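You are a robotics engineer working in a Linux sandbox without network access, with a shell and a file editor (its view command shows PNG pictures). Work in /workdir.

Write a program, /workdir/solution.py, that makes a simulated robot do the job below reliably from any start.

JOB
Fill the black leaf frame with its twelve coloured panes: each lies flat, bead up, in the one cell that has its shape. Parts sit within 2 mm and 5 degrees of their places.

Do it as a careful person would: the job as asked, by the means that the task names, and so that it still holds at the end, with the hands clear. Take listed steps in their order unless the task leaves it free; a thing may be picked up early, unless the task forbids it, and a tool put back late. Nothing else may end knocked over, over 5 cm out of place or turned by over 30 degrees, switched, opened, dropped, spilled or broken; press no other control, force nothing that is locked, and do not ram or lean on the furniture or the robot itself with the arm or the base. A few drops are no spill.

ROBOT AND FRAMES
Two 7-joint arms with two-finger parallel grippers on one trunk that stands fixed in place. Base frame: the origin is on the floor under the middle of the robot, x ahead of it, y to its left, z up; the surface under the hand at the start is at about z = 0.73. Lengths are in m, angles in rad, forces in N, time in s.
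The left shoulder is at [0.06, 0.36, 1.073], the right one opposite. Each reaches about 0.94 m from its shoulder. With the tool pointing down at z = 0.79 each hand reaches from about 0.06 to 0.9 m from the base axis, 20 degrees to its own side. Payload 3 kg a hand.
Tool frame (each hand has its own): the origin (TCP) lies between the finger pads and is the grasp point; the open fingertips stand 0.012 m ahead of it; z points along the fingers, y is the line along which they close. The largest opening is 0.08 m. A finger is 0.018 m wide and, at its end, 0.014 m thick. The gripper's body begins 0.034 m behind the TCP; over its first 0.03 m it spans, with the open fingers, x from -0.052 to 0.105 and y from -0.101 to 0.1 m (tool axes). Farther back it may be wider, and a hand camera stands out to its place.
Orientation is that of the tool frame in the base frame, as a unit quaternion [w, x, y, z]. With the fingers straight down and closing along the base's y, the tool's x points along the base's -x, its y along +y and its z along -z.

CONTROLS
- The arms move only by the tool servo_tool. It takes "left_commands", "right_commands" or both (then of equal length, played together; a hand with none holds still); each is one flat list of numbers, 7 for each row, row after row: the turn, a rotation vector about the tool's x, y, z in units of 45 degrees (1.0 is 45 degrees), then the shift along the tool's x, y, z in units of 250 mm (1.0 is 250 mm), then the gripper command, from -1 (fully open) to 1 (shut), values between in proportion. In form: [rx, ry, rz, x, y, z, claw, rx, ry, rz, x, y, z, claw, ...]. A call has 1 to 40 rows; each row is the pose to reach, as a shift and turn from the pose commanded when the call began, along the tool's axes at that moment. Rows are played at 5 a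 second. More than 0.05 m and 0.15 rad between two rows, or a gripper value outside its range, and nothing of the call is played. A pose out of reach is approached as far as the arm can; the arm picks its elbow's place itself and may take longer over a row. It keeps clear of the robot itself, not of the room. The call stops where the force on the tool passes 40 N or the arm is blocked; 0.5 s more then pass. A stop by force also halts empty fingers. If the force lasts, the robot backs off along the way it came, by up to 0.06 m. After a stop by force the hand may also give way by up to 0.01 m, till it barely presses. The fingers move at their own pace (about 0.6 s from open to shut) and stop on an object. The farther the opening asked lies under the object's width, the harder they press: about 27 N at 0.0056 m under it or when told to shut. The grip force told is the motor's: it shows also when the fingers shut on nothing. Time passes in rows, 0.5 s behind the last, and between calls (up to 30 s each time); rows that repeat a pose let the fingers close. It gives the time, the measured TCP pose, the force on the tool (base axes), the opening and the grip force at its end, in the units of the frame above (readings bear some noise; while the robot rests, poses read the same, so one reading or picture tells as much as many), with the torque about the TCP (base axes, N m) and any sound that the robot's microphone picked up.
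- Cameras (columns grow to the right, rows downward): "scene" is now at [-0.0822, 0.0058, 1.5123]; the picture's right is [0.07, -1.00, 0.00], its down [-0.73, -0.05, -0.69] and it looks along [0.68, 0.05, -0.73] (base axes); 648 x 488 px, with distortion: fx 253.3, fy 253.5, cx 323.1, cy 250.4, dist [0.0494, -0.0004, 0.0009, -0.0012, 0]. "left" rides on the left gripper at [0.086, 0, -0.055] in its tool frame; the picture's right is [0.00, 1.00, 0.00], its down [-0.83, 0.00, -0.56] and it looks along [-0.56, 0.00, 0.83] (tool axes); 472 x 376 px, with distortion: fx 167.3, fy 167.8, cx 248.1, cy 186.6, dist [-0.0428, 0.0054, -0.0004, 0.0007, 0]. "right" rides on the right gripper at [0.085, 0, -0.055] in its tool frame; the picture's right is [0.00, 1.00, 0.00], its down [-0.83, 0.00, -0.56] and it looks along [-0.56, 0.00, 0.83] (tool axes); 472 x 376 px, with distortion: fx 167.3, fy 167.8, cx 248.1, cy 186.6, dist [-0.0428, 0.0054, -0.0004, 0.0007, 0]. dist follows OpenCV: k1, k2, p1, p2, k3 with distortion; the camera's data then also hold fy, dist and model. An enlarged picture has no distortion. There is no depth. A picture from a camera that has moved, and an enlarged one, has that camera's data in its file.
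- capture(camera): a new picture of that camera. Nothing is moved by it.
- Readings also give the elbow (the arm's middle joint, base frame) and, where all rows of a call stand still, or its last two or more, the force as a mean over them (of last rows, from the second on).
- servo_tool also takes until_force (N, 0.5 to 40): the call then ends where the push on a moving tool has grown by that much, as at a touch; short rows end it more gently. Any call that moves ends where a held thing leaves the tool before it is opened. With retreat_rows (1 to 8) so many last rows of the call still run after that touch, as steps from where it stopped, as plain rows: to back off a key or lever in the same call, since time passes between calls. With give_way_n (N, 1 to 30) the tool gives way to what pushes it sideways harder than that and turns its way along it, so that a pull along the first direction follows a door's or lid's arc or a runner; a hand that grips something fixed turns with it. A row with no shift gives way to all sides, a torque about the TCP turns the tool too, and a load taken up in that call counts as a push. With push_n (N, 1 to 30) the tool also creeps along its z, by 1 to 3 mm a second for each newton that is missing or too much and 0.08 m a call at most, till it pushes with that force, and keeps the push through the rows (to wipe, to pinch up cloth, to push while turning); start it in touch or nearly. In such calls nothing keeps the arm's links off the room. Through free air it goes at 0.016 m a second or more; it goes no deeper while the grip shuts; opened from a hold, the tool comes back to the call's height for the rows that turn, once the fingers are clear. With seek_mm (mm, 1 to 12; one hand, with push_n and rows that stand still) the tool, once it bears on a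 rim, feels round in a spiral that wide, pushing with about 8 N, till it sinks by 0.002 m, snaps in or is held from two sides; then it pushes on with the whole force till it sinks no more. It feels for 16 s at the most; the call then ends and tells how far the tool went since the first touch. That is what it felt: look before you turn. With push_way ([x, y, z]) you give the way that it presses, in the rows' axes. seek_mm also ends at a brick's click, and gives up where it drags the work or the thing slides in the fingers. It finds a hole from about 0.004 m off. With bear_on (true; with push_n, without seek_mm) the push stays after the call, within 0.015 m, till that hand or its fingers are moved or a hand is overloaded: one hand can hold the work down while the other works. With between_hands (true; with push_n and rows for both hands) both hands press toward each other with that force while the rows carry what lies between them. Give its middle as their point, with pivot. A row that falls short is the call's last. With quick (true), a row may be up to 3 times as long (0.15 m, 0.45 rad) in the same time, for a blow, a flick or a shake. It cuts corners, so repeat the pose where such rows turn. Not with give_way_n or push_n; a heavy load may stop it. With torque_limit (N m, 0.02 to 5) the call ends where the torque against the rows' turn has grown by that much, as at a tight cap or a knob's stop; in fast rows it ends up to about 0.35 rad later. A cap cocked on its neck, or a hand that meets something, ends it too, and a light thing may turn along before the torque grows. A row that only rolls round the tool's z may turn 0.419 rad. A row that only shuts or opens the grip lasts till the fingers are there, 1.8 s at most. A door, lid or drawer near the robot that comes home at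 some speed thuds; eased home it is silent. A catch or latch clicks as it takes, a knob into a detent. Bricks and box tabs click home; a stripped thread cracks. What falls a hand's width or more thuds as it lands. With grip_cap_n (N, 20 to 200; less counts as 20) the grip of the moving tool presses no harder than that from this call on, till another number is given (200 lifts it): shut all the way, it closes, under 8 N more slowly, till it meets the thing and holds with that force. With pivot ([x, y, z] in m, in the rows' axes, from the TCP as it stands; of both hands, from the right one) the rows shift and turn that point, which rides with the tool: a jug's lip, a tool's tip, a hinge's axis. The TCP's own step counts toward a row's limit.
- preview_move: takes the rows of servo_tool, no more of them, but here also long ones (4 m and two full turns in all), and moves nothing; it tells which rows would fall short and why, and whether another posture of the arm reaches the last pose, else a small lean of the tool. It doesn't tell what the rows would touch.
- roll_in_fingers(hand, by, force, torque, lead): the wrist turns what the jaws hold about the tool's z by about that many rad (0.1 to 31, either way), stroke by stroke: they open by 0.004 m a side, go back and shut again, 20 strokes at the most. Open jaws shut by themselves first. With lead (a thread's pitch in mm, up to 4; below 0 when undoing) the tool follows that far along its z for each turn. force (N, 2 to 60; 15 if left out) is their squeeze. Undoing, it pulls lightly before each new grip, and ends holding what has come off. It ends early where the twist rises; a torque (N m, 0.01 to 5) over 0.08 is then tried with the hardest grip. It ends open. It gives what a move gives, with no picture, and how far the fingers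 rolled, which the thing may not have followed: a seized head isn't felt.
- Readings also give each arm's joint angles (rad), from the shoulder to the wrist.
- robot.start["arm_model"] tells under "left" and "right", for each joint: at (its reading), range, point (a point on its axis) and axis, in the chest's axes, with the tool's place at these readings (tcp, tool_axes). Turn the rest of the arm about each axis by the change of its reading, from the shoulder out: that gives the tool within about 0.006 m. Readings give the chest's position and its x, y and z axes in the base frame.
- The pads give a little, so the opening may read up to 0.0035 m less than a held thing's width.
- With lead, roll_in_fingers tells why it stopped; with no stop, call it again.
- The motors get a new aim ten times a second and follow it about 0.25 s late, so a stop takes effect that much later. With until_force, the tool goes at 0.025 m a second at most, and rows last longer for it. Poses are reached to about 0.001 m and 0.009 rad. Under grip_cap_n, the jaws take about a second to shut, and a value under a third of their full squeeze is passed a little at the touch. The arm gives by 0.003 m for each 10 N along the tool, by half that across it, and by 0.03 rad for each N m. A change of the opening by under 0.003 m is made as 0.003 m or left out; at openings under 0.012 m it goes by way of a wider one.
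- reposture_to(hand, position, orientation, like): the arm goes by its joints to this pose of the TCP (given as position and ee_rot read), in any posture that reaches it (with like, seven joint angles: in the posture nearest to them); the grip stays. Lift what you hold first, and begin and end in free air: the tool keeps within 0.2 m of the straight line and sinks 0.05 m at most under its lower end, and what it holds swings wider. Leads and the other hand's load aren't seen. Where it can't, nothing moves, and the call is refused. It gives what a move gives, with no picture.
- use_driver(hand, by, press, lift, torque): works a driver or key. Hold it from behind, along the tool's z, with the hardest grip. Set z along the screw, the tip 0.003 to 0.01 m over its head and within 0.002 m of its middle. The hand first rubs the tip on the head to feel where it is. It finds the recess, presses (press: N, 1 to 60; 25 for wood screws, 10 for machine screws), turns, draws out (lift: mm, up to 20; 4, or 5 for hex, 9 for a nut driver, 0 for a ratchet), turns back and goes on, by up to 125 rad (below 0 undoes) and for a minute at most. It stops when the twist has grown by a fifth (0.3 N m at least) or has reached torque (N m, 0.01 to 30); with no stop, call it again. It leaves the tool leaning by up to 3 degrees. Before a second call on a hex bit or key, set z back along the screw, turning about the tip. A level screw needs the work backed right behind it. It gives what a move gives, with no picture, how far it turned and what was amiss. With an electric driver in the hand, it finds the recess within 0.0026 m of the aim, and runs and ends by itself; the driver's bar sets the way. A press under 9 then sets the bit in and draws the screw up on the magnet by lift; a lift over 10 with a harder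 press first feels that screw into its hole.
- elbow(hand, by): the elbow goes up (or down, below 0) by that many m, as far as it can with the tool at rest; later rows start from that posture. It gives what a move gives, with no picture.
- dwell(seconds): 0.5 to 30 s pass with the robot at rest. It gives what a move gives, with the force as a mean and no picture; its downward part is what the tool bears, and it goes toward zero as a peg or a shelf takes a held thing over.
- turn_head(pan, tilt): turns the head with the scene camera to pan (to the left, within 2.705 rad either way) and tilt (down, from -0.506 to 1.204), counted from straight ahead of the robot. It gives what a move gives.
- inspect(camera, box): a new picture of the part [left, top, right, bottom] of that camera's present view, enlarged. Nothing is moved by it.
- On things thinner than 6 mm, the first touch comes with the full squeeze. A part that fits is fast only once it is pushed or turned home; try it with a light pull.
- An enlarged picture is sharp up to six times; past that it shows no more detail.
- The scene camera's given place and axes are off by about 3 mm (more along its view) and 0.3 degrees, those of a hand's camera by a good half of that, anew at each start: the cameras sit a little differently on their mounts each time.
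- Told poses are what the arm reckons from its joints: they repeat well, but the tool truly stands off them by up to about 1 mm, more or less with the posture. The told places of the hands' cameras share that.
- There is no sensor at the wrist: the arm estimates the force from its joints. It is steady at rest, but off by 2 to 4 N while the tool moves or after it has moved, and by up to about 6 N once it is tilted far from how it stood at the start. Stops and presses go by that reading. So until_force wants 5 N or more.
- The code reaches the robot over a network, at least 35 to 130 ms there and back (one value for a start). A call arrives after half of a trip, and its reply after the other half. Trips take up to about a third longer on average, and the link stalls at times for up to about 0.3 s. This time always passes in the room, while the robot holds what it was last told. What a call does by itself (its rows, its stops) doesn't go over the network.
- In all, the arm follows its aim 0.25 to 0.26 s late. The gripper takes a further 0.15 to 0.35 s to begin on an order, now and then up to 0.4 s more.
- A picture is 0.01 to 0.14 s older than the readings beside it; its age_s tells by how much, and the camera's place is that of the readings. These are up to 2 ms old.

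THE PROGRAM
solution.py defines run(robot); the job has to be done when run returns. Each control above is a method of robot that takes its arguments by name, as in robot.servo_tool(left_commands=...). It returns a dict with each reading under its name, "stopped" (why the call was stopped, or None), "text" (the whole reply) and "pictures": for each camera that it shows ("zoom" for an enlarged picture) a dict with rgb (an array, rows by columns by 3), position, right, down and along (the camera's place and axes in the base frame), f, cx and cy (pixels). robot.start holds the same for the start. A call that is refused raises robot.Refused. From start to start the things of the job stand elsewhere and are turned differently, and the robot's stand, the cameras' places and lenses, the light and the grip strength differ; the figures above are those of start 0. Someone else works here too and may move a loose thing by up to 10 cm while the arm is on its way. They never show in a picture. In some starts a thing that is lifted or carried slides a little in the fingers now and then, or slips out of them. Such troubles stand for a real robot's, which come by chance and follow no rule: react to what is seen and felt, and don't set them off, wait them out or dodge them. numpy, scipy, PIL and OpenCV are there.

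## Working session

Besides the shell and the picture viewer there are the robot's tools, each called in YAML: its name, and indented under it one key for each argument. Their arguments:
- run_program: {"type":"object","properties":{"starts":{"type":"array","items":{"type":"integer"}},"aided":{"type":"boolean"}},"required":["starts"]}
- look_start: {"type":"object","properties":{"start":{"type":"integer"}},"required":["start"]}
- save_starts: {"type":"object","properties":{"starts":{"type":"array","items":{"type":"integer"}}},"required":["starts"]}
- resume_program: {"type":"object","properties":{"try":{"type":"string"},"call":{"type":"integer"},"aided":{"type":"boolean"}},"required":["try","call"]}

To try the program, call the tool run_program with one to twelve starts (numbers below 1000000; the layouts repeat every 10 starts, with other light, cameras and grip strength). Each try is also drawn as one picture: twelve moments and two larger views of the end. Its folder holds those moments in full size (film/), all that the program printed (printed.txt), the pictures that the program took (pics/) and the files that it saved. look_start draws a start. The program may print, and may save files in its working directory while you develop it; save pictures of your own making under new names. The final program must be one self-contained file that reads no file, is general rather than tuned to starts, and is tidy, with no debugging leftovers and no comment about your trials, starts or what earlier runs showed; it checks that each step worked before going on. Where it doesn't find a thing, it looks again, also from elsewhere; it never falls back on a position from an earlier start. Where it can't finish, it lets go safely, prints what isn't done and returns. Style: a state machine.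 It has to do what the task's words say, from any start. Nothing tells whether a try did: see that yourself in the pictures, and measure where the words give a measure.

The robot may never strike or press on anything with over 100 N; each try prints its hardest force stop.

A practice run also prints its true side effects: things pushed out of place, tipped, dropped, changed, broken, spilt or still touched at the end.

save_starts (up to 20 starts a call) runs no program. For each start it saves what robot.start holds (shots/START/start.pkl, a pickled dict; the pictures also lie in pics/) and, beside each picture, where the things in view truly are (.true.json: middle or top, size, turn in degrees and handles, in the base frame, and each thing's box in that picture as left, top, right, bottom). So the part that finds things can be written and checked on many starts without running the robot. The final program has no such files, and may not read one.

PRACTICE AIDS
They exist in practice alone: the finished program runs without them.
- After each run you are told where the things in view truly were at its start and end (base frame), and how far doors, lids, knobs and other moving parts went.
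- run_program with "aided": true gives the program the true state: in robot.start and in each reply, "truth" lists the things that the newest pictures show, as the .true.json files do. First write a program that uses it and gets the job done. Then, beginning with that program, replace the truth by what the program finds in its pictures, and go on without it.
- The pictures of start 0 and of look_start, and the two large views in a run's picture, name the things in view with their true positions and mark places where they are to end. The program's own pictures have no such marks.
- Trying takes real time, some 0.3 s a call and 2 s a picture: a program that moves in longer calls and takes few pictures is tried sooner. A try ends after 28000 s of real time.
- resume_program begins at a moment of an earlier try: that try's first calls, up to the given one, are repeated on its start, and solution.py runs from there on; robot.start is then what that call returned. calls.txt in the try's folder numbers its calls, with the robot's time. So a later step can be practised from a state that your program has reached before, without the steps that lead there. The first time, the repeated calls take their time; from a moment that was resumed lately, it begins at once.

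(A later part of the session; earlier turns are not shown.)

```bash
cd /workdir && cat src/c_arms.py src/d_plan.py
```

```text
# ------------------------------------------------------------------------------------ arms
DOWN = make_pose(turn=(0, math.pi, 0))
SHOULDER = np.array([0.06, 0.36, 1.073])
PARKED = np.array([0.36, 0.54, 1.02])
FLANGE, WRIST_OFFSET, WRIST_REACH = 0.207, 0.088, 0.7194
ROLL_MIDDLE, ROLL_RANGE = -45 * DEG, 154 * DEG
OPENING = 20 * MM
# Hands turn only within this box, clear of what stands at the sides of the table.
TURNING_BOX = (np.array([0.0, -0.22, 0.0]), np.array([0.78, 0.22, 2.0]))


def zoom_box(camera, pose, points):
    """The box around the points in the plain picture of a camera that stands at the pose."""
    seen = placed(np.linalg.inv(pose), points)
    rays = np.clip(seen[:, :2] / np.maximum(seen[:, 2:], 0.01), -2, 2)
    lens = np.array([[camera["f"], 0, camera["cx"]], [0, camera.get("fy", camera["f"]), camera["cy"]], [0, 0, 1]])
    pixels = cv2.projectPoints(at_height(rays, 1), np.zeros(3), np.zeros(3), lens,
                               np.array(camera.get("dist", [0] * 5), float))[0][:, 0]
    size = np.array(camera["rgb"].shape[1::-1])
    low = np.clip(pixels.min(0), 0, size - 41)
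    return [int(value) for value in (*low, *np.clip(pixels.max(0), low + 40, size - 1))]


def around(point, radius):
    angles = np.arange(0, 360, 30) * DEG
    return point + radius * np.c_[np.cos(angles), np.sin(angles), 0 * angles]


def hand_solids(opening):
    """Convex solids, in the tool's axes, that cover what the hand's camera sees of the hand."""
    solids = [box_corners((-0.05, 0.022), (-0.11, 0.11), (-0.06, -0.034))]
    for side in (-1, 1):
        def across(*distances):
            return side * (opening / 2 + np.array(distances))
        solids.append(box_corners((-0.009, 0.009), across(-0.002, 0.0145), (-0.007, 0.0097)))
        solids.append(np.r_[box_corners((-0.012, 0.012), across(0.005, 0.016), [-0.003]),
                            box_corners((-0.012, 0.012), across(0.002, 0.035), [-0.036])])
    return solids


class Arm:
    """One arm, with its gripper and its camera."""

    def __init__(self, robot, name):
        self.robot, self.name = robot, name
        self.side = 1 if name == "left" else -1
        self.shoulder = SHOULDER * (1, self.side, 1)
        self.parked = make_pose(PARKED * (1, self.side, 1)) @ DOWN
        self.reading = robot.start
        self.reading_error = np.zeros(3)
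        self.aim = self.pose
        self.claw = -1.0
        self.camera = robot.start["pictures"][name]
        self.camera_in_tool = np.linalg.inv(self.pose) @ camera_pose(self.camera)
        self.mount = np.eye(4)
        self.is_calibrated = False

    @property
    def pose(self):
        w, x, y, z = self.reading[f"{self.name}_ee_rot"]
        return make_pose(self.reading[f"{self.name}_position"] + self.reading_error,
                         Rotation.from_quat((x, y, z, w)).as_rotvec())

    @property
    def width(self):
        return self.reading[f"{self.name}_width"]

    @property
    def holds_bead(self):
        return self.claw > 0.9 and -4 * MM < self.width - BEAD_WIDTH < 2 * MM

    def is_at(self, pose):
        step = step_between(pose, self.pose)
        return np.linalg.norm(step[:3]) < 2.5 * MM and np.linalg.norm(step[3:]) < 0.03

    def bearing(self, pose):
        return math.atan2(pose[1, 3] - self.shoulder[1], pose[0, 3] - self.shoulder[0])

    def roll(self, pose):
        """How far the wrist is turned from the middle of its range."""
        return wrapped(math.atan2(-pose[0, 1], pose[1, 1]) - self.bearing(pose) - self.side * ROLL_MIDDLE)

    def heading(self, pose):
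        """The hand's turn about the vertical, counted through the wrist's range."""
        return self.bearing(pose) + self.side * ROLL_MIDDLE + self.roll(pose)

    def spare_reach(self, pose):
        wrist = pose[:3, 3] - FLANGE * pose[:3, 2] - self.shoulder
        along = wrist @ pose[:3, 2]
        return WRIST_REACH - math.hypot(along, math.sqrt(max(wrist @ wrist - along ** 2, 0)) - WRIST_OFFSET)

    def line(self, start, goal):
        """Rows from the start to the goal, turning the way that the wrist allows."""
        headings = self.heading(start), self.heading(goal)
        leans = [make_pose(turn=(0, 0, -heading)) @ shifted(pose, -pose[:3, 3])
                 for heading, pose in zip(headings, (start, goal))]
        shift, turn, lean = goal[:3, 3] - start[:3, 3], headings[1] - headings[0], step_between(*leans)
        count = math.ceil(max(np.linalg.norm(shift) / 0.03, (abs(turn) + np.linalg.norm(lean)) / 0.12) - 0.001)
        return [make_pose(start[:3, 3] + part * shift, (0, 0, headings[0] + part * turn)) @ nudged(leans[0], part * lean)
                for part in np.arange(1, count + 1) / max(count, 1)]

    def route(self, start, goal):
        """Rows from the start to the goal by way of the turning box."""
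        stops = [start, goal]
        step = step_between(start, goal)
        if np.linalg.norm(step[:3]) > 0.04 or np.linalg.norm(step[3:]) > 0.2:
            stops[1:1] = [shifted(pose, np.clip(pose[:3, 3], *TURNING_BOX) - pose[:3, 3]) for pose in stops]
        return [row for first, second in zip(stops, stops[1:]) for row in self.line(first, second)]

    def commands(self, poses):
        steps = [step_between(self.aim, pose) for pose in poses]
        rows = [(*step[3:] / (45 * DEG), *step[:3] / 0.25, self.claw) for step in steps]
        return {f"{self.name}_commands": [float(value) for row in rows for value in row]}

    def would_reach(self, poses):
        stride = math.ceil(len(poses) / 40)
        preview = self.robot.preview_move(**self.commands(poses[::-stride][::-1]))
        return not any("would fall short" in key for key in preview)

    def follow(self, poses, **options):
        """Plays the poses as rows. False if the arm was stopped on the way."""
        for first in range(0, len(poses), 40):
            rows = poses[first:first + 40]
            self.reading = self.robot.servo_tool(**self.commands(rows), **options)
            if self.reading["stopped"]:
                self.aim = self.pose
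                return False
            self.aim = rows[-1]
        return True

    def travel(self, goal, way=None, **options):
        """Moves through free air. False if the goal isn't reached."""
        for _ in range(2):
            if not self.follow((way or self.route)(self.aim, goal) + [goal], **options):
                return False
            if self.is_at(goal):
                return True
            self.aim = self.pose
        return False

    def rise_to(self, z):
        return self.aim[2, 3] >= z or self.travel(raised(self.aim, z - self.aim[2, 3]), self.line)

    def grip(self, opening):
        self.claw = 1 - opening / 0.04
        self.follow([self.aim] * 3)

    def look(self, points):
        """An enlarged view of the points, and the tool's pose as the camera's place tells it.

        The hand has to be free: the aim, as reckoned here, is drawn towards that pose."""
        box = zoom_box(self.camera, self.pose @ self.camera_in_tool, points)
        view = View(self.robot.inspect(camera=self.name, box=box)["pictures"]["zoom"], self.mount)
        tool = view.told @ np.linalg.inv(self.camera_in_tool)
        view.hidden |= view.mask(tool, solids=hand_solids(self.width))
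        if self.is_calibrated:
            self.aim = nudged(self.aim, 0.5 * step_between(self.aim, tool))
        return view, tool

    def calibrate(self, sightings):
        """Finds how the camera sits on the hand, and what the position readings lack.

        sightings: (tool pose as read, view, fit) of one level thing. Returns that thing's pose."""
        first = sightings[0][2].pose
        level = flat_pose(first[:2, 3], first[2, 3], yaw_of(first))
        arm_noise = spread_of(*[0.25 * MM] * 3, *[0.001] * 3)
        weights = [np.linalg.inv(np.linalg.cholesky(fit.covariance + arm_noise)) for _, _, fit in sightings]

        def misfits(values):
            mount, thing = nudged(np.eye(4), values[:6]), nudged(level, values[6:])
            seen = [weight @ step_between(thing, view.told @ mount @ np.linalg.inv(view.pose) @ fit.pose)
                    for weight, (_, view, fit) in zip(weights, sightings)]
            return np.concatenate([*seen, values[:3] / (2.5 * MM), values[3:6] / 0.004, values[9:11] / 0.001,
                                   [(thing[2, 3] - TABLE_Z - CELL_FLOOR) / (1 * MM)]])

        def gaps(values):
            told = [view.told[:3, 3] - placed(tool, values[:3]) - values[3:] for tool, view, _ in sightings]
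            return np.concatenate([*told, 0.3 * values[3:]]) / MM

        values = least_squares(misfits, np.zeros(12), x_scale=MM).x
        places = least_squares(gaps, np.zeros(6), x_scale=MM).x
        self.mount, self.is_calibrated = nudged(np.eye(4), values[:6]), True
        self.camera_in_tool[:3, 3], self.reading_error = places[:3], places[3:]
        self.aim = shifted(self.aim, self.reading_error)
        return nudged(level, values[6:])


# -------------------------------------------------------------------------------- planning
# A hold is the tool's pose in a pane's axes; the jaws close on two flats of the bead.
Hold = namedtuple("Hold", "heading tilt pose")
Plan = namedtuple("Plan", "cost arm pane hold stage")
HOVER = 30 * MM
CARRY_HEIGHT = 35 * MM
SIDE_LIMIT = 0.37
HAND_BOXES = np.array([[(-0.009, -0.024, -0.034), (0.009, 0.024, 0.012)],
                       [(-0.052, -0.101, -0.064), (0.105, 0.101, -0.034)]])
HAND_BODY = box_corners((-0.035, 0.035), (-0.101, 0.101), [-0.034])


def make_hold(heading, tilt):
    height = THICKNESS + (1.8 + 12 * math.cos(tilt) + 9 * abs(math.sin(tilt))) * MM
    return Hold(heading, tilt, flat_pose((0, 0), height, heading) @ make_pose(turn=(0, tilt, 0)) @ DOWN)


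HOLDS = [make_hold((22.5 + 45 * i) * DEG, tilt * DEG) for i in range(8) for tilt in (0, -10, 10, 20, 30, 38, 45)]


def hold_cost(pane, hold):
    """Upright holds are best, and those in which the pane lies across the camera's view."""
    across = abs(pane.long_axis @ (-math.sin(hold.heading), math.cos(hold.heading)))
    return 1.5 * abs(hold.tilt) + (0 if pane.is_round else 0.6 * (1 - across))


def beads_of(poses):
    return np.concatenate([placed(pose, BEAD) for pose in poses] + [np.zeros((1, 3))])


def hand_cost(arm, tool, beads):
    """What speaks against the hand standing there; infinite where it can't."""
    spare = min(arm.spare_reach(tool), arm.spare_reach(raised(tool, HOVER)))
    if spare < 2 * MM or abs(arm.roll(tool)) > ROLL_RANGE:
        return math.inf
    points = (beads - tool[:3, 3]) @ tool[:3, :3]
    outside = np.maximum(HAND_BOXES[:, :1] - points, points - HAND_BOXES[:, 1:])
    clearance = np.linalg.norm(np.maximum(outside, 0), axis=2).min()
    if clearance < 1.5 * MM:
        return math.inf
    overhang = np.abs(placed(tool, HAND_BODY)[:, 1]).max() - SIDE_LIMIT
    return 0.4 * max(0, 1 - spare / (12 * MM)) + max(0, 1 - clearance / (6 * MM)) + 8 * max(0, overhang)


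def transfers(arms, pane, start, goal, beads):
    """(cost, arm, hold) for each way to take the pane at the start and put it down at the goal."""
    options = []
    for arm in arms:
        for hold in HOLDS:
            cost = hold_cost(pane, hold) + hand_cost(arm, start @ hold.pose, beads)
            if cost < math.inf:
                cost += hand_cost(arm, goal @ hold.pose, beads)
            if cost < math.inf:
                turn = abs(arm.heading(goal @ hold.pose) - arm.heading(start @ hold.pose))
                options.append((cost + 0.03 * turn, arm, hold))
    return options


def direct_plans(arms, pane, pose, seat, beads):
    """Plans that take the pane straight to its cell, where a tilted hand counts double."""
    return [Plan(cost + 1.5 * abs(hold.tilt), arm, pane, hold, None)
            for cost, arm, hold in transfers(arms, pane, pose, seat, beads)]


def staged_plans(arms, pane, pose, seat, beads, stages):
    """Plans that first move the pane to a stage from which it can be taken to its cell."""
    plans = []
    for stage in stages:
        onward = min((plan.cost for plan in direct_plans(arms, pane, stage, seat, beads)), default=math.inf)
        if onward < math.inf:
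            plans += [Plan(0.9 + cost + onward, arm, pane, hold, stage)
                      for cost, arm, hold in transfers(arms, pane, pose, stage, beads)]
    return plans


def misfit(pane, pose, seat):
    """How far the pane's outline, seen from above, stands out over that of a centred pane."""
    points, directions = pane.rim
    moved = placed(np.linalg.inv(seat) @ pose, at_height(points, 0))[:, :2] - points
    return -(moved * left_of(directions)).sum(1).min()
```

```bash
cd /workdir && cat src/e_job.py src/z_dev.py
```

```text
# --------------------------------------------------------------------------------- the job
MOST_TRIES = 10
MOST_SURVEYS = 5
LINE_UP_HEIGHT = CELL_DEPTH + 2.5 * MM
ENTRY_HEIGHT = 1.6 * MM
TOUCH_FORCE = 10
# How far a pane's pose may be off: as held and after sliding (both in the tool's axes), and in its cell.
HELD = spread_of(0.3 * MM, 0.4 * MM, 0.3 * MM, 0.005, 0.006, 0.01)
SLID = spread_of(2.5 * MM, 0.5 * MM, 2.5 * MM, 0.01, 0.1, 0.02)
IN_CELL = spread_of(1 * MM, 1 * MM, 1.5 * MM, 0.05, 0.05, 0.03)


class Job:
    """The state machine. Each state is a method that returns the next one."""

    def __init__(self, robot):
        self.robot = robot
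        self.arms = [Arm(robot, "left"), Arm(robot, "right")]
        self.arm = None             # the arm over the table; the other one is parked
        self.frame = None
        self.scene_error = None     # what the scene camera's places lack, once known
        self.loose = {}             # poses of the panes that aren't in yet, where known
        self.seated = set()
        self.vacated = []           # places on the table where panes have lain
        self.plan = None
        self.grip = None            # the held pane's pose in the tool's axes
        self.tries = Counter()
        self.surveys = 0

    def run(self):
        state = self.survey
        while state:
            state = state()

    # ---- what is known
    @property
    def pane(self):
        return self.plan.pane

    @property
    def table_z(self):
        return self.frame[2, 3] - CELL_FLOOR

    def seat_of(self, pane):
        return self.frame @ pane.seat

    def open_panes(self):
        return [pane for pane in PANES if pane not in self.seated]

    def others(self, pane):
        """The poses of all panes but this one."""
        poses = {**self.loose, **{other: self.seat_of(other) for other in self.seated}}
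        return {other: pose for other, pose in poses.items() if other is not pane}

    def stages(self, pane):
        """Poses for the pane on places that are known to be level and free."""
        border = placed(self.frame, at_height(BORDER_RIM[0], 0))[:, :2]
        outlines = [placed(pose, at_height(other.rim[0], 0))[:, :2] for other, pose in self.others(pane).items()]
        taken = np.concatenate([border, *outlines])
        free = [xy for xy in self.vacated if np.linalg.norm(taken - xy, axis=1).min() > pane.radius + 15 * MM]
        free.sort(key=lambda xy: math.hypot(xy[0], 2 * xy[1]))
        return [flat_pose(xy, self.table_z, yaw * DEG) for xy in free[:3] for yaw in range(0, 360, 30)]

    # ---- looking
    def scene_views(self):
        camera = self.robot.start["pictures"]["scene"]
        (near, right), (far, left) = WORK_MIDDLE - WORK_HALF_SIZE, WORK_MIDDLE + WORK_HALF_SIZE
        boxes = [zoom_box(camera, camera_pose(camera), box_corners((near, far), strip, [TABLE_Z]))
                 for strip in ((right, WORK_MIDDLE[1] + 0.07), (WORK_MIDDLE[1] - 0.07, left))]
        views = [View(self.robot.inspect(camera="scene", box=box)["pictures"]["zoom"]) for box in boxes]
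        for view in views:
            view.pose = shifted(view.pose, (0, 0, 0) if self.scene_error is None else self.scene_error)
        return views

    def fit_frame_in(self, view, searches, held=None):
        hidden = view.panes_mask({**self.loose, **(held or {})})
        hidden |= view.mask(np.eye(4), solids=[placed(self.seat_of(pane), BEAD) for pane in self.seated])
        return best_of([fit_frame(view, self.open_panes(), self.frame, lying(1 * MM, 0.002), search, hidden)
                        for search in searches])

    def measure_frame(self, view, held=None):
        fit = self.fit_frame_in(view, (1 * MM, 2.5 * MM, 7 * MM), held)
        self.note("  frame", fit.share, fit.count, step_between(self.frame, fit.pose) / MM, np.sqrt(np.diag(fit.covariance))[:3] / MM)
        if fit.share > GOOD_SHARE:
            self.frame = fit.pose
        return fit.share > GOOD_SHARE

    def measure_grip(self, view, tool):
        pane, guess, axes = self.pane, tool @ self.grip, np.kron(np.eye(2), self.grip[:3, :3])
        held, slid = axes.T @ HELD @ axes, axes.T @ SLID @ axes
        fit = fit_pane(view, pane, guess, held, 0.8 * MM, by_colour=False)
        if fit.share < SURE_SHARE:
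            moved = best_of([fit, fit_pane(view, pane, guess, slid, 4 * MM)])
            moved = improved(view, pane, moved, slid, slid, 60)
            self.note("  slid?", fit.share, moved.share)
            fit = moved if moved.share > fit.share + 0.06 else fit
        self.note("  grip", fit.share, fit.count, (np.linalg.inv(tool) @ fit.pose)[:3, 3] / MM, axes @ step_between(guess, fit.pose) / MM)
        if fit.share > GOOD_SHARE:
            self.grip = np.linalg.inv(tool) @ fit.pose
        return fit.share > GOOD_SHARE

    def is_seated(self, view, pane):
        """Whether the pane's top is seen where it is when the pane lies in its cell."""
        seat, top = self.seat_of(pane), at_height(pane.outline, THICKNESS)
        beads = view.mask(np.eye(4), solids=[placed(pose, BEAD) for pose in self.others(pane).values()])
        fit = best_of([fit_pane(view, pane, seat, IN_CELL, search, beads, CELL_DEPTH - 0.5 * MM, by_colour)
                       for search, by_colour in ((1 * MM, False), (2 * MM, True))])
        eye = placed(np.linalg.inv(seat), view.eye)
        rays = placed(np.linalg.inv(seat) @ fit.pose, top) - eye
        offset = np.linalg.norm(eye + rays * (THICKNESS - eye[2]) / rays[:, 2:] - top, axis=1).max()
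        self.note("seated", PANES.index(pane), fit.share, fit.count, offset / MM)
        return fit.share > 0.5 and offset < 2.2 * MM

    def note(self, *values):
        pass

    # ---- moving
    def clear_height(self):
        return self.table_z + HOVER + BEAD_TOP

    def park(self):
        for arm in self.arms:
            arm.rise_to(TABLE_Z + 0.06)
            if not arm.is_at(arm.parked):
                arm.travel(arm.parked, arm.route if arm is self.arm else arm.line)
        self.arm = None

    def use(self, arm):
        if arm is not self.arm:
            self.park()
            self.arm = arm
        arm.claw = 1 - OPENING / 0.04

    def carrying_pose(self, pose):
        """The tool's pose with the held pane at carrying height over this pose of it."""
        lowest = placed(pose, self.pane.corners)[:, 2].min()
        return raised(pose, self.table_z + CARRY_HEIGHT - lowest) @ np.linalg.inv(self.grip)

    def goal(self, plan):
        return self.seat_of(plan.pane) if plan.stage is None else plan.stage

    def is_playable(self, plan):
        arm, start, end = plan.arm, self.loose[plan.pane] @ plan.hold.pose, self.goal(plan) @ plan.hold.pose
        over_start, over_end = raised(start, HOVER), raised(end, HOVER)
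        return arm.would_reach(arm.route(arm.aim, over_start) + [start, over_start]
                               + arm.route(over_start, over_end) + [end])

    # ---- states
    def survey(self):
        """Finds the frame and the loose panes with the scene camera."""
        self.surveys += 1
        self.park()
        views = self.scene_views()
        fit = find_frame(views, self.open_panes(), TABLE_Z)
        if fit.share > GOOD_SHARE:
            self.frame = fit.pose
        if self.frame is None:
            return self.survey if self.surveys < MOST_SURVEYS else self.finish
        seated = [placed(self.seat_of(pane), pane.centre) for pane in self.seated]
        self.loose = find_panes(views, self.open_panes(), (*WORK_MIDDLE, TABLE_Z), WORK_HALF_SIZE, seated)
        return self.choose

    def choose(self):
        """Picks the pane that is easiest to take next, and the arm and the hold for it."""
        panes = [pane for pane in self.loose if self.tries[pane] < MOST_TRIES]
        cases = [(self.arms, pane, self.loose[pane], self.seat_of(pane), beads_of(self.others(pane).values()))
                 for pane in panes]
        plans = [plan for case in cases for plan in direct_plans(*case)]
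        if min((plan.cost for plan in plans), default=math.inf) > 1.0:
            plans += [plan for case in cases for plan in staged_plans(*case, self.stages(case[1]))]
        plans.sort(key=lambda plan: plan.cost + (0 if plan.arm is self.arm else 0.5)
                   + 0.5 * math.dist(self.loose[plan.pane][:2, 3], plan.arm.aim[:2, 3]))
        self.plan = next(filter(self.is_playable, plans[:40]), None)
        if self.plan:
            self.use(self.plan.arm)
            return self.approach if self.arm.is_calibrated else self.calibrate
        is_missing = any(pane not in self.loose for pane in self.open_panes())
        return self.survey if is_missing and self.surveys < MOST_SURVEYS else self.review

    def calibrate(self):
        """Looks at the frame from several sides to learn how the hand's camera is mounted."""
        arm, sightings = self.arm, []
        spot = self.frame[:3, 3] + (0, 0, 70 * MM)
        middle = arm.bearing(self.frame) + arm.side * ROLL_MIDDLE
        for turn, tilt in ((115, 0), (0, 0), (0, 30), (-115, 0)):
            heading = middle + arm.side * turn * DEG
            arm.travel(make_pose(spot, (0, 0, heading)) @ make_pose(turn=(0, tilt * DEG, 0)) @ DOWN)
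            view, _ = arm.look(around(self.frame[:3, 3], 0.075))
            fit = self.fit_frame_in(view, (6 * MM, 14 * MM))
            self.note("calibrate", fit.share, fit.count, fit.pose[:3, 3] / MM)
            if fit.share > GOOD_SHARE:
                sightings.append((arm.pose, view, fit))
        if len(sightings) < 3:
            return self.survey if self.surveys < MOST_SURVEYS else self.finish
        rough, self.frame = self.frame, arm.calibrate(sightings)
        self.note("mount", step_between(np.eye(4), arm.mount) / MM, arm.camera_in_tool[:3, 3] / MM, arm.reading_error / MM, self.frame[:3, 3] / MM)
        if self.scene_error is None:
            self.scene_error = np.r_[self.frame[:2, 3] - rough[:2, 3], 0]
            self.loose = {pane: shifted(pose, self.scene_error) for pane, pose in self.loose.items()}
        return self.choose

    def approach(self):
        """Goes over the pane and looks at it from there."""
        arm, pane, expected = self.arm, self.pane, self.loose[self.pane]
        self.tries[pane] += 1
        if not (arm.rise_to(self.clear_height()) and arm.travel(raised(expected @ self.plan.hold.pose, HOVER))):
            return self.choose
        view, _ = arm.look(around(placed(expected, pane.centre), pane.radius + 12 * MM))
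        fit = locate_pane(view, pane, expected, 20 * MM)
        self.note("look", fit.share, fit.count, step_between(expected, fit.pose) / MM)
        if fit.share < GOOD_SHARE:
            return self.search
        self.loose[pane] = fit.pose
        beads = beads_of(self.others(pane).values())
        before, now = (hand_cost(arm, pose @ self.plan.hold.pose, beads) for pose in (expected, fit.pose))
        return self.grasp if now < before + 0.5 else self.choose

    def search(self):
        """Looks around for a pane that isn't where it was expected."""
        arm, pane = self.arm, self.pane
        spot = np.r_[self.loose.pop(pane)[:2, 3], self.table_z]
        arm.rise_to(self.table_z + 0.11)
        view, _ = arm.look(around(spot, 0.16))
        seated = [placed(self.seat_of(other), other.centre) for other in self.seated]
        found = find_panes([view], self.open_panes(), spot, 0.15, seated)
        if pane in found:
            self.loose[pane] = found[pane]
            return self.choose
        return self.survey if self.surveys < MOST_SURVEYS else self.choose

    def grasp(self):
        """Takes the pane by its bead and lifts it."""
        arm, pose = self.arm, self.loose[self.pane]
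        goal = pose @ self.plan.hold.pose
        rows = arm.line(arm.aim, raised(goal, HOVER - 8 * MM)) + [raised(goal, h * MM) for h in (14, 7, 3, 0, 0)]
        if not arm.follow(rows, until_force=TOUCH_FORCE) or not arm.is_at(goal):
            return self.choose
        arm.grip(0)
        if not arm.holds_bead:
            arm.grip(OPENING)
            return self.choose
        self.grip = np.linalg.inv(arm.pose) @ pose
        self.grip[1, 3] = 0
        if abs(pose[2, 3] - self.table_z) < 1 * MM:
            self.vacated.append(pose[:2, 3])
        return self.carry

    def carry(self):
        """Lifts the pane over the other beads and brings it over its cell or over the stage."""
        arm = self.arm
        arrived = (arm.rise_to(self.carrying_pose(arm.pose @ self.grip)[2, 3]) and arm.holds_bead
                   and arm.travel(self.carrying_pose(self.goal(self.plan))))
        if not arm.holds_bead:
            return self.recover
        if self.plan.stage is not None:
            return self.set_down
        return self.align if arrived else self.put_back

    def put_back(self):
        """Gives up this hold: the pane goes back to where it was taken from."""
        self.plan = self.plan._replace(stage=self.loose[self.pane])
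        return self.carry

    def set_down(self):
        """Lays the pane on the stage."""
        arm, stage = self.arm, self.plan.stage
        self.measure_grip(*arm.look(placed(arm.pose @ self.grip, around(self.pane.centre, self.pane.radius))))
        goal = stage @ np.linalg.inv(self.grip)
        rows = arm.line(arm.aim, raised(goal, 20 * MM)) + [raised(goal, h * MM) for h in (12, 6, 3, 0, 0)]
        arm.follow(rows, until_force=TOUCH_FORCE)
        if not arm.holds_bead:
            return self.recover
        self.loose[self.pane] = arm.pose @ self.grip
        self.let_go()
        return self.choose

    def let_go(self):
        self.arm.grip(OPENING)
        self.grip = None
        self.arm.travel(raised(self.arm.aim, HOVER), self.arm.line)

    def recover(self):
        """The pane has slipped out of the fingers: it lies somewhere under the hand."""
        dropped = self.arm.pose @ self.grip
        self.loose[self.pane] = flat_pose(dropped[:2, 3], self.table_z, yaw_of(dropped))
        self.let_go()
        return self.search

    def align(self):
        """Lines the pane up just over its cell, by pictures that show both."""
        arm, pane = self.arm, self.pane
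        for attempt in range(8):
            points = around(pane.centre, pane.radius + 8 * MM)
            view, tool = arm.look(np.r_[placed(arm.pose @ self.grip, points), placed(self.seat_of(pane), points)])
            if not self.measure_grip(view, tool) or not self.measure_frame(view, {pane: tool @ self.grip}):
                return self.put_back
            seat = self.seat_of(pane)
            error = misfit(pane, tool @ self.grip, seat)
            self.note("align", error / MM, step_between(seat, tool @ self.grip) / MM)
            if attempt > 0 and error < (0.35 + 0.04 * attempt) * MM:
                break
            goal = raised(seat, LINE_UP_HEIGHT) @ np.linalg.inv(self.grip)
            swing = raised(seat, LINE_UP_HEIGHT + 12 * MM) @ make_pose(turn=(0, 0, 0.05)) @ np.linalg.inv(self.grip)
            arm.follow(arm.line(arm.aim, swing) + [swing, raised(goal, 6 * MM), raised(goal, 3 * MM), goal, goal])
            if not arm.holds_bead:
                return self.recover
        return self.insert

    def insert(self):
        """Lowers the pane into its cell; if it bears on a lead, it is lifted and lined up anew."""
        arm = self.arm
        start, way = arm.aim, LINE_UP_HEIGHT - ENTRY_HEIGHT
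        arm.follow([raised(start, -part * way) for part in (0.5, 1, 1, 1)])
        lag = arm.pose[2, 3] - arm.aim[2, 3]
        self.note("insert", lag / MM, arm.reading[arm.name + "_force"])
        if not arm.holds_bead:
            return self.recover
        if lag > 1.1 * MM:
            self.tries[self.pane] += 1
            arm.travel(raised(start, 10 * MM), arm.line)
            return self.align if self.tries[self.pane] < MOST_TRIES else self.put_back
        arm.follow([raised(arm.aim, -ENTRY_HEIGHT)] * 2)
        self.note("floor", (arm.pose[2, 3] - arm.aim[2, 3]) / MM, arm.reading[arm.name + "_force"])
        self.let_go()
        return self.check

    def check(self):
        """Looks whether the pane lies in its cell."""
        pane = self.pane
        view, _ = self.arm.look(placed(self.seat_of(pane), around(pane.centre, pane.radius + 8 * MM)))
        del self.loose[pane]
        self.seated.add(pane)
        self.measure_frame(view)
        if not self.is_seated(view, pane):
            self.seated.remove(pane)
            self.loose[pane] = self.seat_of(pane)
        return self.choose

    def review(self):
        """Looks over the whole frame once more."""
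        return self.finish

    def finish(self):
        """Moves the hands clear and tells what isn't done."""
        self.park()
        for pane in self.open_panes():
            print(f"Not done: the {pane.name} isn't in its cell.")


def run(robot):
    Job(robot).run()


# ======== development only
import pickle, traceback, time
LOG = []
OUT = []
_job = None
def _say(*v):
    def f(x):
        if isinstance(x, (float, np.floating)): return f"{x:.2f}"
        if isinstance(x, (np.ndarray, list)): return "[" + " ".join(f"{y:.2f}" for y in x) + "]"
        return str(x)
    OUT.append(" ".join(map(f, v)))
_init = View.__init__
def _view_init(self, picture, mount=np.eye(4)):
    _init(self, picture, mount)
    j = _job
    pic = {k: v for k, v in picture.items() if k != "rgb"}
    pic["png"] = cv2.imencode(".png", picture["rgb"])[1]
    ix = PANES.index
    self.index = len(LOG)
    LOG.append(dict(pic=pic, mount=mount, state=j.state, pane=ix(j.plan.pane) if j.plan else None, frame=j.frame, grip=j.grip,
                    loose={ix(p): q for p, q in j.loose.items()}, seated=[ix(p) for p in j.seated],
                    arm=j.arm and j.arm.name, width=j.arm and j.arm.width, cit=j.arm and j.arm.camera_in_tool,
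                    aim=j.arm and j.arm.aim, truth=TRUTH[0]))
    _say("   pic", self.index)
View.__init__ = _view_init
TRUTH = [None]
class _Robot:
    def __init__(s, r): s.r = r; s.start = r.start; s.Refused = r.Refused; s.n = 0; s.t = 0
    def __getattr__(s, k):
        def call(**kw):
            s.n += 1
            o = getattr(s.r, k)(**kw)
            s.t = o.get("time", s.t)
            if "truth" in o: TRUTH[0] = o["truth"]
            if o.get("stopped"): _say("   STOPPED call", s.n, o["stopped"])
            if k == "preview_move" and any("short" in q for q in o): _say("   preview short", o["text"][:200])
            return o
        return call
def run(robot):
    global _job
    r = _Robot(robot)
    j = _job = Job(r)
    j.note = lambda *v: _say("  ", *v)
    state = j.survey
    count = Counter()
    try:
        while state:
            j.state = state.__name__; count[j.state] += 1
            p = j.plan
            _say(j.state, "call", r.n, "t", r.t, *(("pane", PANES.index(p.pane), p.arm.name, "h", round(p.hold.heading / DEG), "tilt", round(p.hold.tilt / DEG), "cost", p.cost, "" if p.stage is None else p.stage[:2, 3]) if p and j.state == "approach" else ()))
            state = state()
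    except Exception:
        OUT.append(traceback.format_exc()); print(traceback.format_exc()[-600:])
    open("log.txt", "w").write("\n".join(OUT) + "\n")
    pickle.dump(LOG, open("log.pkl", "wb"))
    print({k: v for k, v in count.items() if k in ("survey", "approach", "search", "recover", "insert", "check", "put_back", "set_down")})
```

```bash
cd /workdir && cat src/a_parts.py | cut -c1-200
```

```text
"""Fills the black leaf frame with its twelve coloured panes.

The frame and the panes are found by fitting their outlines to the pictures. A pane is taken by
its bead, measured again in the fingers, lined up over its cell, lowered in and looked at.
Poses are 4 x 4 matrices in the base frame unless said otherwise; lengths are in metres.
"""
import math
from collections import Counter, namedtuple
from functools import partial

import cv2
import numpy as np
from scipy.optimize import least_squares
from scipy.spatial.transform import Rotation

MM = 0.001
DEG = math.pi / 180

# ------------------------------------------------------------------------------- the parts
# The frame's axes: origin on the floor of the heart cell, y towards the leaf's tip, z up.
# NODES are the corners of the leads' middle lines. A pane has the axes of the frame, with
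# the origin under its bead.
NODES = MM * np.array([
#NODES#
])
PANE_LIST = [
    ("right foot", "green", [0, 1, 2, 3, 4, 5]),
    ("right lower", "yellow", [6, 0, 5, 7, 8]),
    ("right middle", "orange", [9, 6, 8, 10, 11]),
    ("right upper", "red", [12, 9, 11, 13, 14, 15]),
    ("right tip", "orange", [16, 12, 15, 17, 18, 19]),
    ("left tip", "red", [20, 16, 19, 21, 22]),
    ("left upper", "yellow", [23, 20, 22, 24, 25]),
    ("left middle", "orange", [26, 23, 25, 27, 28, 29]),
    ("left lower", "yellow", [30, 26, 29, 31, 32, 33]),
    ("left foot", "green", [34, 30, 33, 35, 36]),
    ("heart", "red", [20, 23, 26, 30, 34, 37, 38, 1, 0, 6, 9, 12, 16]),
    ("stem", "brown", [39, 40, 41, 42, 38, 37]),
]
BORDER_NODES = [38, 1, 2, 3, 4, 5, 7, 8, 10, 11, 13, 14, 15, 17, 18, 19, 21, 22, 24, 25, 27,
                28, 29, 31, 32, 33, 35, 36, 34, 37, 39, 40, 41, 42]
STEM_BEAD = MM * np.array([10.45, -74.75])
HALF_LEAD = 1.96 * MM
CELL_DEPTH = 3.8 * MM
CELL_FLOOR = 5.2 * MM
PLAY = 0.66 * MM
THICKNESS = 4.85 * MM
BEAD_RADIUS = 6.5 * MM
BEAD_WIDTH = 12.0 * MM
BEAD_TOP = 18.7 * MM
BEAD = np.array([(r * math.cos(i * 45 * DEG), r * math.sin(i * 45 * DEG), z)
                 for r, z in ((BEAD_RADIUS, THICKNESS), (BEAD_RADIUS, 15.7 * MM), (4 * MM, BEAD_TOP))
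                 for i in range(8)])
HUES = {"red": (1, 16), "orange": (22, 14), "yellow": (45, 16), "green": (80, 28), "brown": (22, 18)}

TABLE_Z = 0.73
WORK_MIDDLE = np.array([0.68, 0.05])
WORK_HALF_SIZE = np.array([0.34, 0.5])


# -------------------------------------------------------------------------------- geometry
def make_pose(position=(0, 0, 0), turn=(0, 0, 0)):
    pose = np.eye(4)
    pose[:3, :3] = Rotation.from_rotvec(turn).as_matrix()
    pose[:3, 3] = position
    return pose


def flat_pose(xy, z, yaw):
    return make_pose((xy[0], xy[1], z), (0, 0, yaw))


def nudged(pose, step):
    """The pose after a shift and a turn along its own axes."""
    return pose @ make_pose(step[:3], step[3:])


def step_between(first, second):
    """The shift and turn, along the first pose's axes, that lead to the second."""
    between = np.linalg.inv(first) @ second
    return np.r_[between[:3, 3], Rotation.from_matrix(between[:3, :3]).as_rotvec()]


def shifted(pose, shift):
    return make_pose(shift) @ pose


def raised(pose, height):
    return shifted(pose, (0, 0, height))


def placed(pose, points):
    return np.asarray(points) @ pose[:3, :3].T + pose[:3, 3]


def yaw_of(pose):
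    return math.atan2(pose[1, 0], pose[0, 0])


def lean_of(pose):
    return math.acos(min(1.0, abs(pose[2, 2])) * np.sign(pose[2, 2]))


def wrapped(angle):
    return (angle + math.pi) % (2 * math.pi) - math.pi


def at_height(points, z):
    return np.c_[points, np.broadcast_to(z, len(points))]


def box_corners(xs, ys, zs):
    return np.array([(x, y, z) for x in xs for y in ys for z in zs])


def left_of(directions):
    return np.stack([-directions[..., 1], directions[..., 0]], -1)


def unit(vectors):
    return vectors / np.linalg.norm(vectors, axis=-1, keepdims=True)


def inset(polygon, margin):
    """An anticlockwise polygon with each side moved inward by the margin."""
    normals = left_of(unit(np.roll(polygon, -1, 0) - polygon))
    before = np.roll(normals, 1, 0)
    return polygon + margin * (normals + before) / (1 + (normals * before).sum(1))[:, None]


def centroid(polygon):
    following = np.roll(polygon, -1, 0)
    areas = (left_of(polygon) * following).sum(1)
    return ((polygon + following) * areas[:, None]).sum(0) / (3 * areas.sum())


def blunted(polygon):
    """The polygon with its sharp corners cut off, as they are on the panes."""
    corners = []
    for before, corner, after in zip(np.roll(polygon, 1, 0), polygon, np.roll(polygon, -1, 0)):
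        back, on = unit(before - corner), unit(after - corner)
        if left_of(on) @ back > 0 and on @ back > 0.4:
            cut = 2.4 * MM / np.linalg.norm(on - back)
            corners += [corner + cut * back, corner + cut * on]
        else:
            corners.append(corner)
    return np.array(corners)


def along_sides(polygon, spacing, skip):
    """Points on a polygon's sides, away from its corners, and the sides' directions."""
    points, directions = [], []
    for start, end in zip(polygon, np.roll(polygon, -1, 0)):
        direction = unit(end - start)
        for distance in np.arange(skip, np.linalg.norm(end - start) - skip, spacing):
            points.append(start + distance * direction)
            directions.append(direction)
    return np.array(points), np.array(directions)


def prism_faces(polygon, low, high):
    bottom, top = at_height(polygon, low), at_height(polygon, high)
    return [top] + [np.array([bottom[i - 1], bottom[i], top[i], top[i - 1]]) for i in range(len(top))]


def ring_edges(rings, first=0):
    """Points on the level edges of a solid made of stacked anticlockwise rings.

    Returns the points, the edges' directions, and the normals of the faces above and below."""
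    edges = []
    for level, ring in list(enumerate(rings))[first:]:
        for side, (start, end) in enumerate(zip(ring, np.roll(ring, -1, 0))):
            direction, length = unit(end - start), np.linalg.norm(end - start)
            above = unit(np.cross(direction, rings[level + 1][side] - start)) if level + 1 < len(rings) else (0, 0, 1)
            below = unit(np.cross(direction, start - rings[level - 1][side])) if level else (0, 0, -1)
            distances = np.arange(0.7 * MM, length - 0.7 * MM, 0.6 * MM)
            edges += [(start + distance * direction, direction, above, below) for distance in distances]
    return np.array(edges, float).transpose(1, 0, 2)


class Pane:
    """The shape of a pane and of its cell."""

    def __init__(self, name, colour, nodes):
        self.name, self.colour = f"{colour} {name} pane", colour
        self.cell = inset(NODES[nodes], HALF_LEAD)
        self.cell_rim = along_sides(self.cell, 1.0 * MM, 1.0 * MM)
        outline = inset(self.cell, PLAY)
        bead = STEM_BEAD if name == "stem" else centroid(outline)
        self.seat = make_pose((*bead, 0))
        self.outline = blunted(outline - bead)
        self.rim = along_sides(self.outline, 0.6 * MM, 1.5 * MM)
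        self.faces = prism_faces(self.outline, 0, THICKNESS)
        self.edges = ring_edges([at_height(self.outline, z) for z in (0, THICKNESS)])
        self.corners = np.r_[at_height(self.outline, 0), BEAD[-8:]]
        self.centre = np.r_[centroid(self.outline), 0]
        self.radius = np.linalg.norm(self.outline, axis=1).max()
        self.long_axis = np.linalg.svd(self.rim[0] - self.rim[0].mean(0), full_matrices=False)[2][0]
        self.is_round = name == "heart"


PANES = [Pane(*entry) for entry in PANE_LIST]
BEAD_EDGES = ring_edges(BEAD.reshape(3, 8, 3), first=1)
BORDER = inset(NODES[BORDER_NODES], -HALF_LEAD)
BORDER_RIM = along_sides(BORDER[::-1], 1.0 * MM, 4 * MM)
BORDER_FACES = prism_faces(BORDER, -3 * MM, CELL_DEPTH)
```

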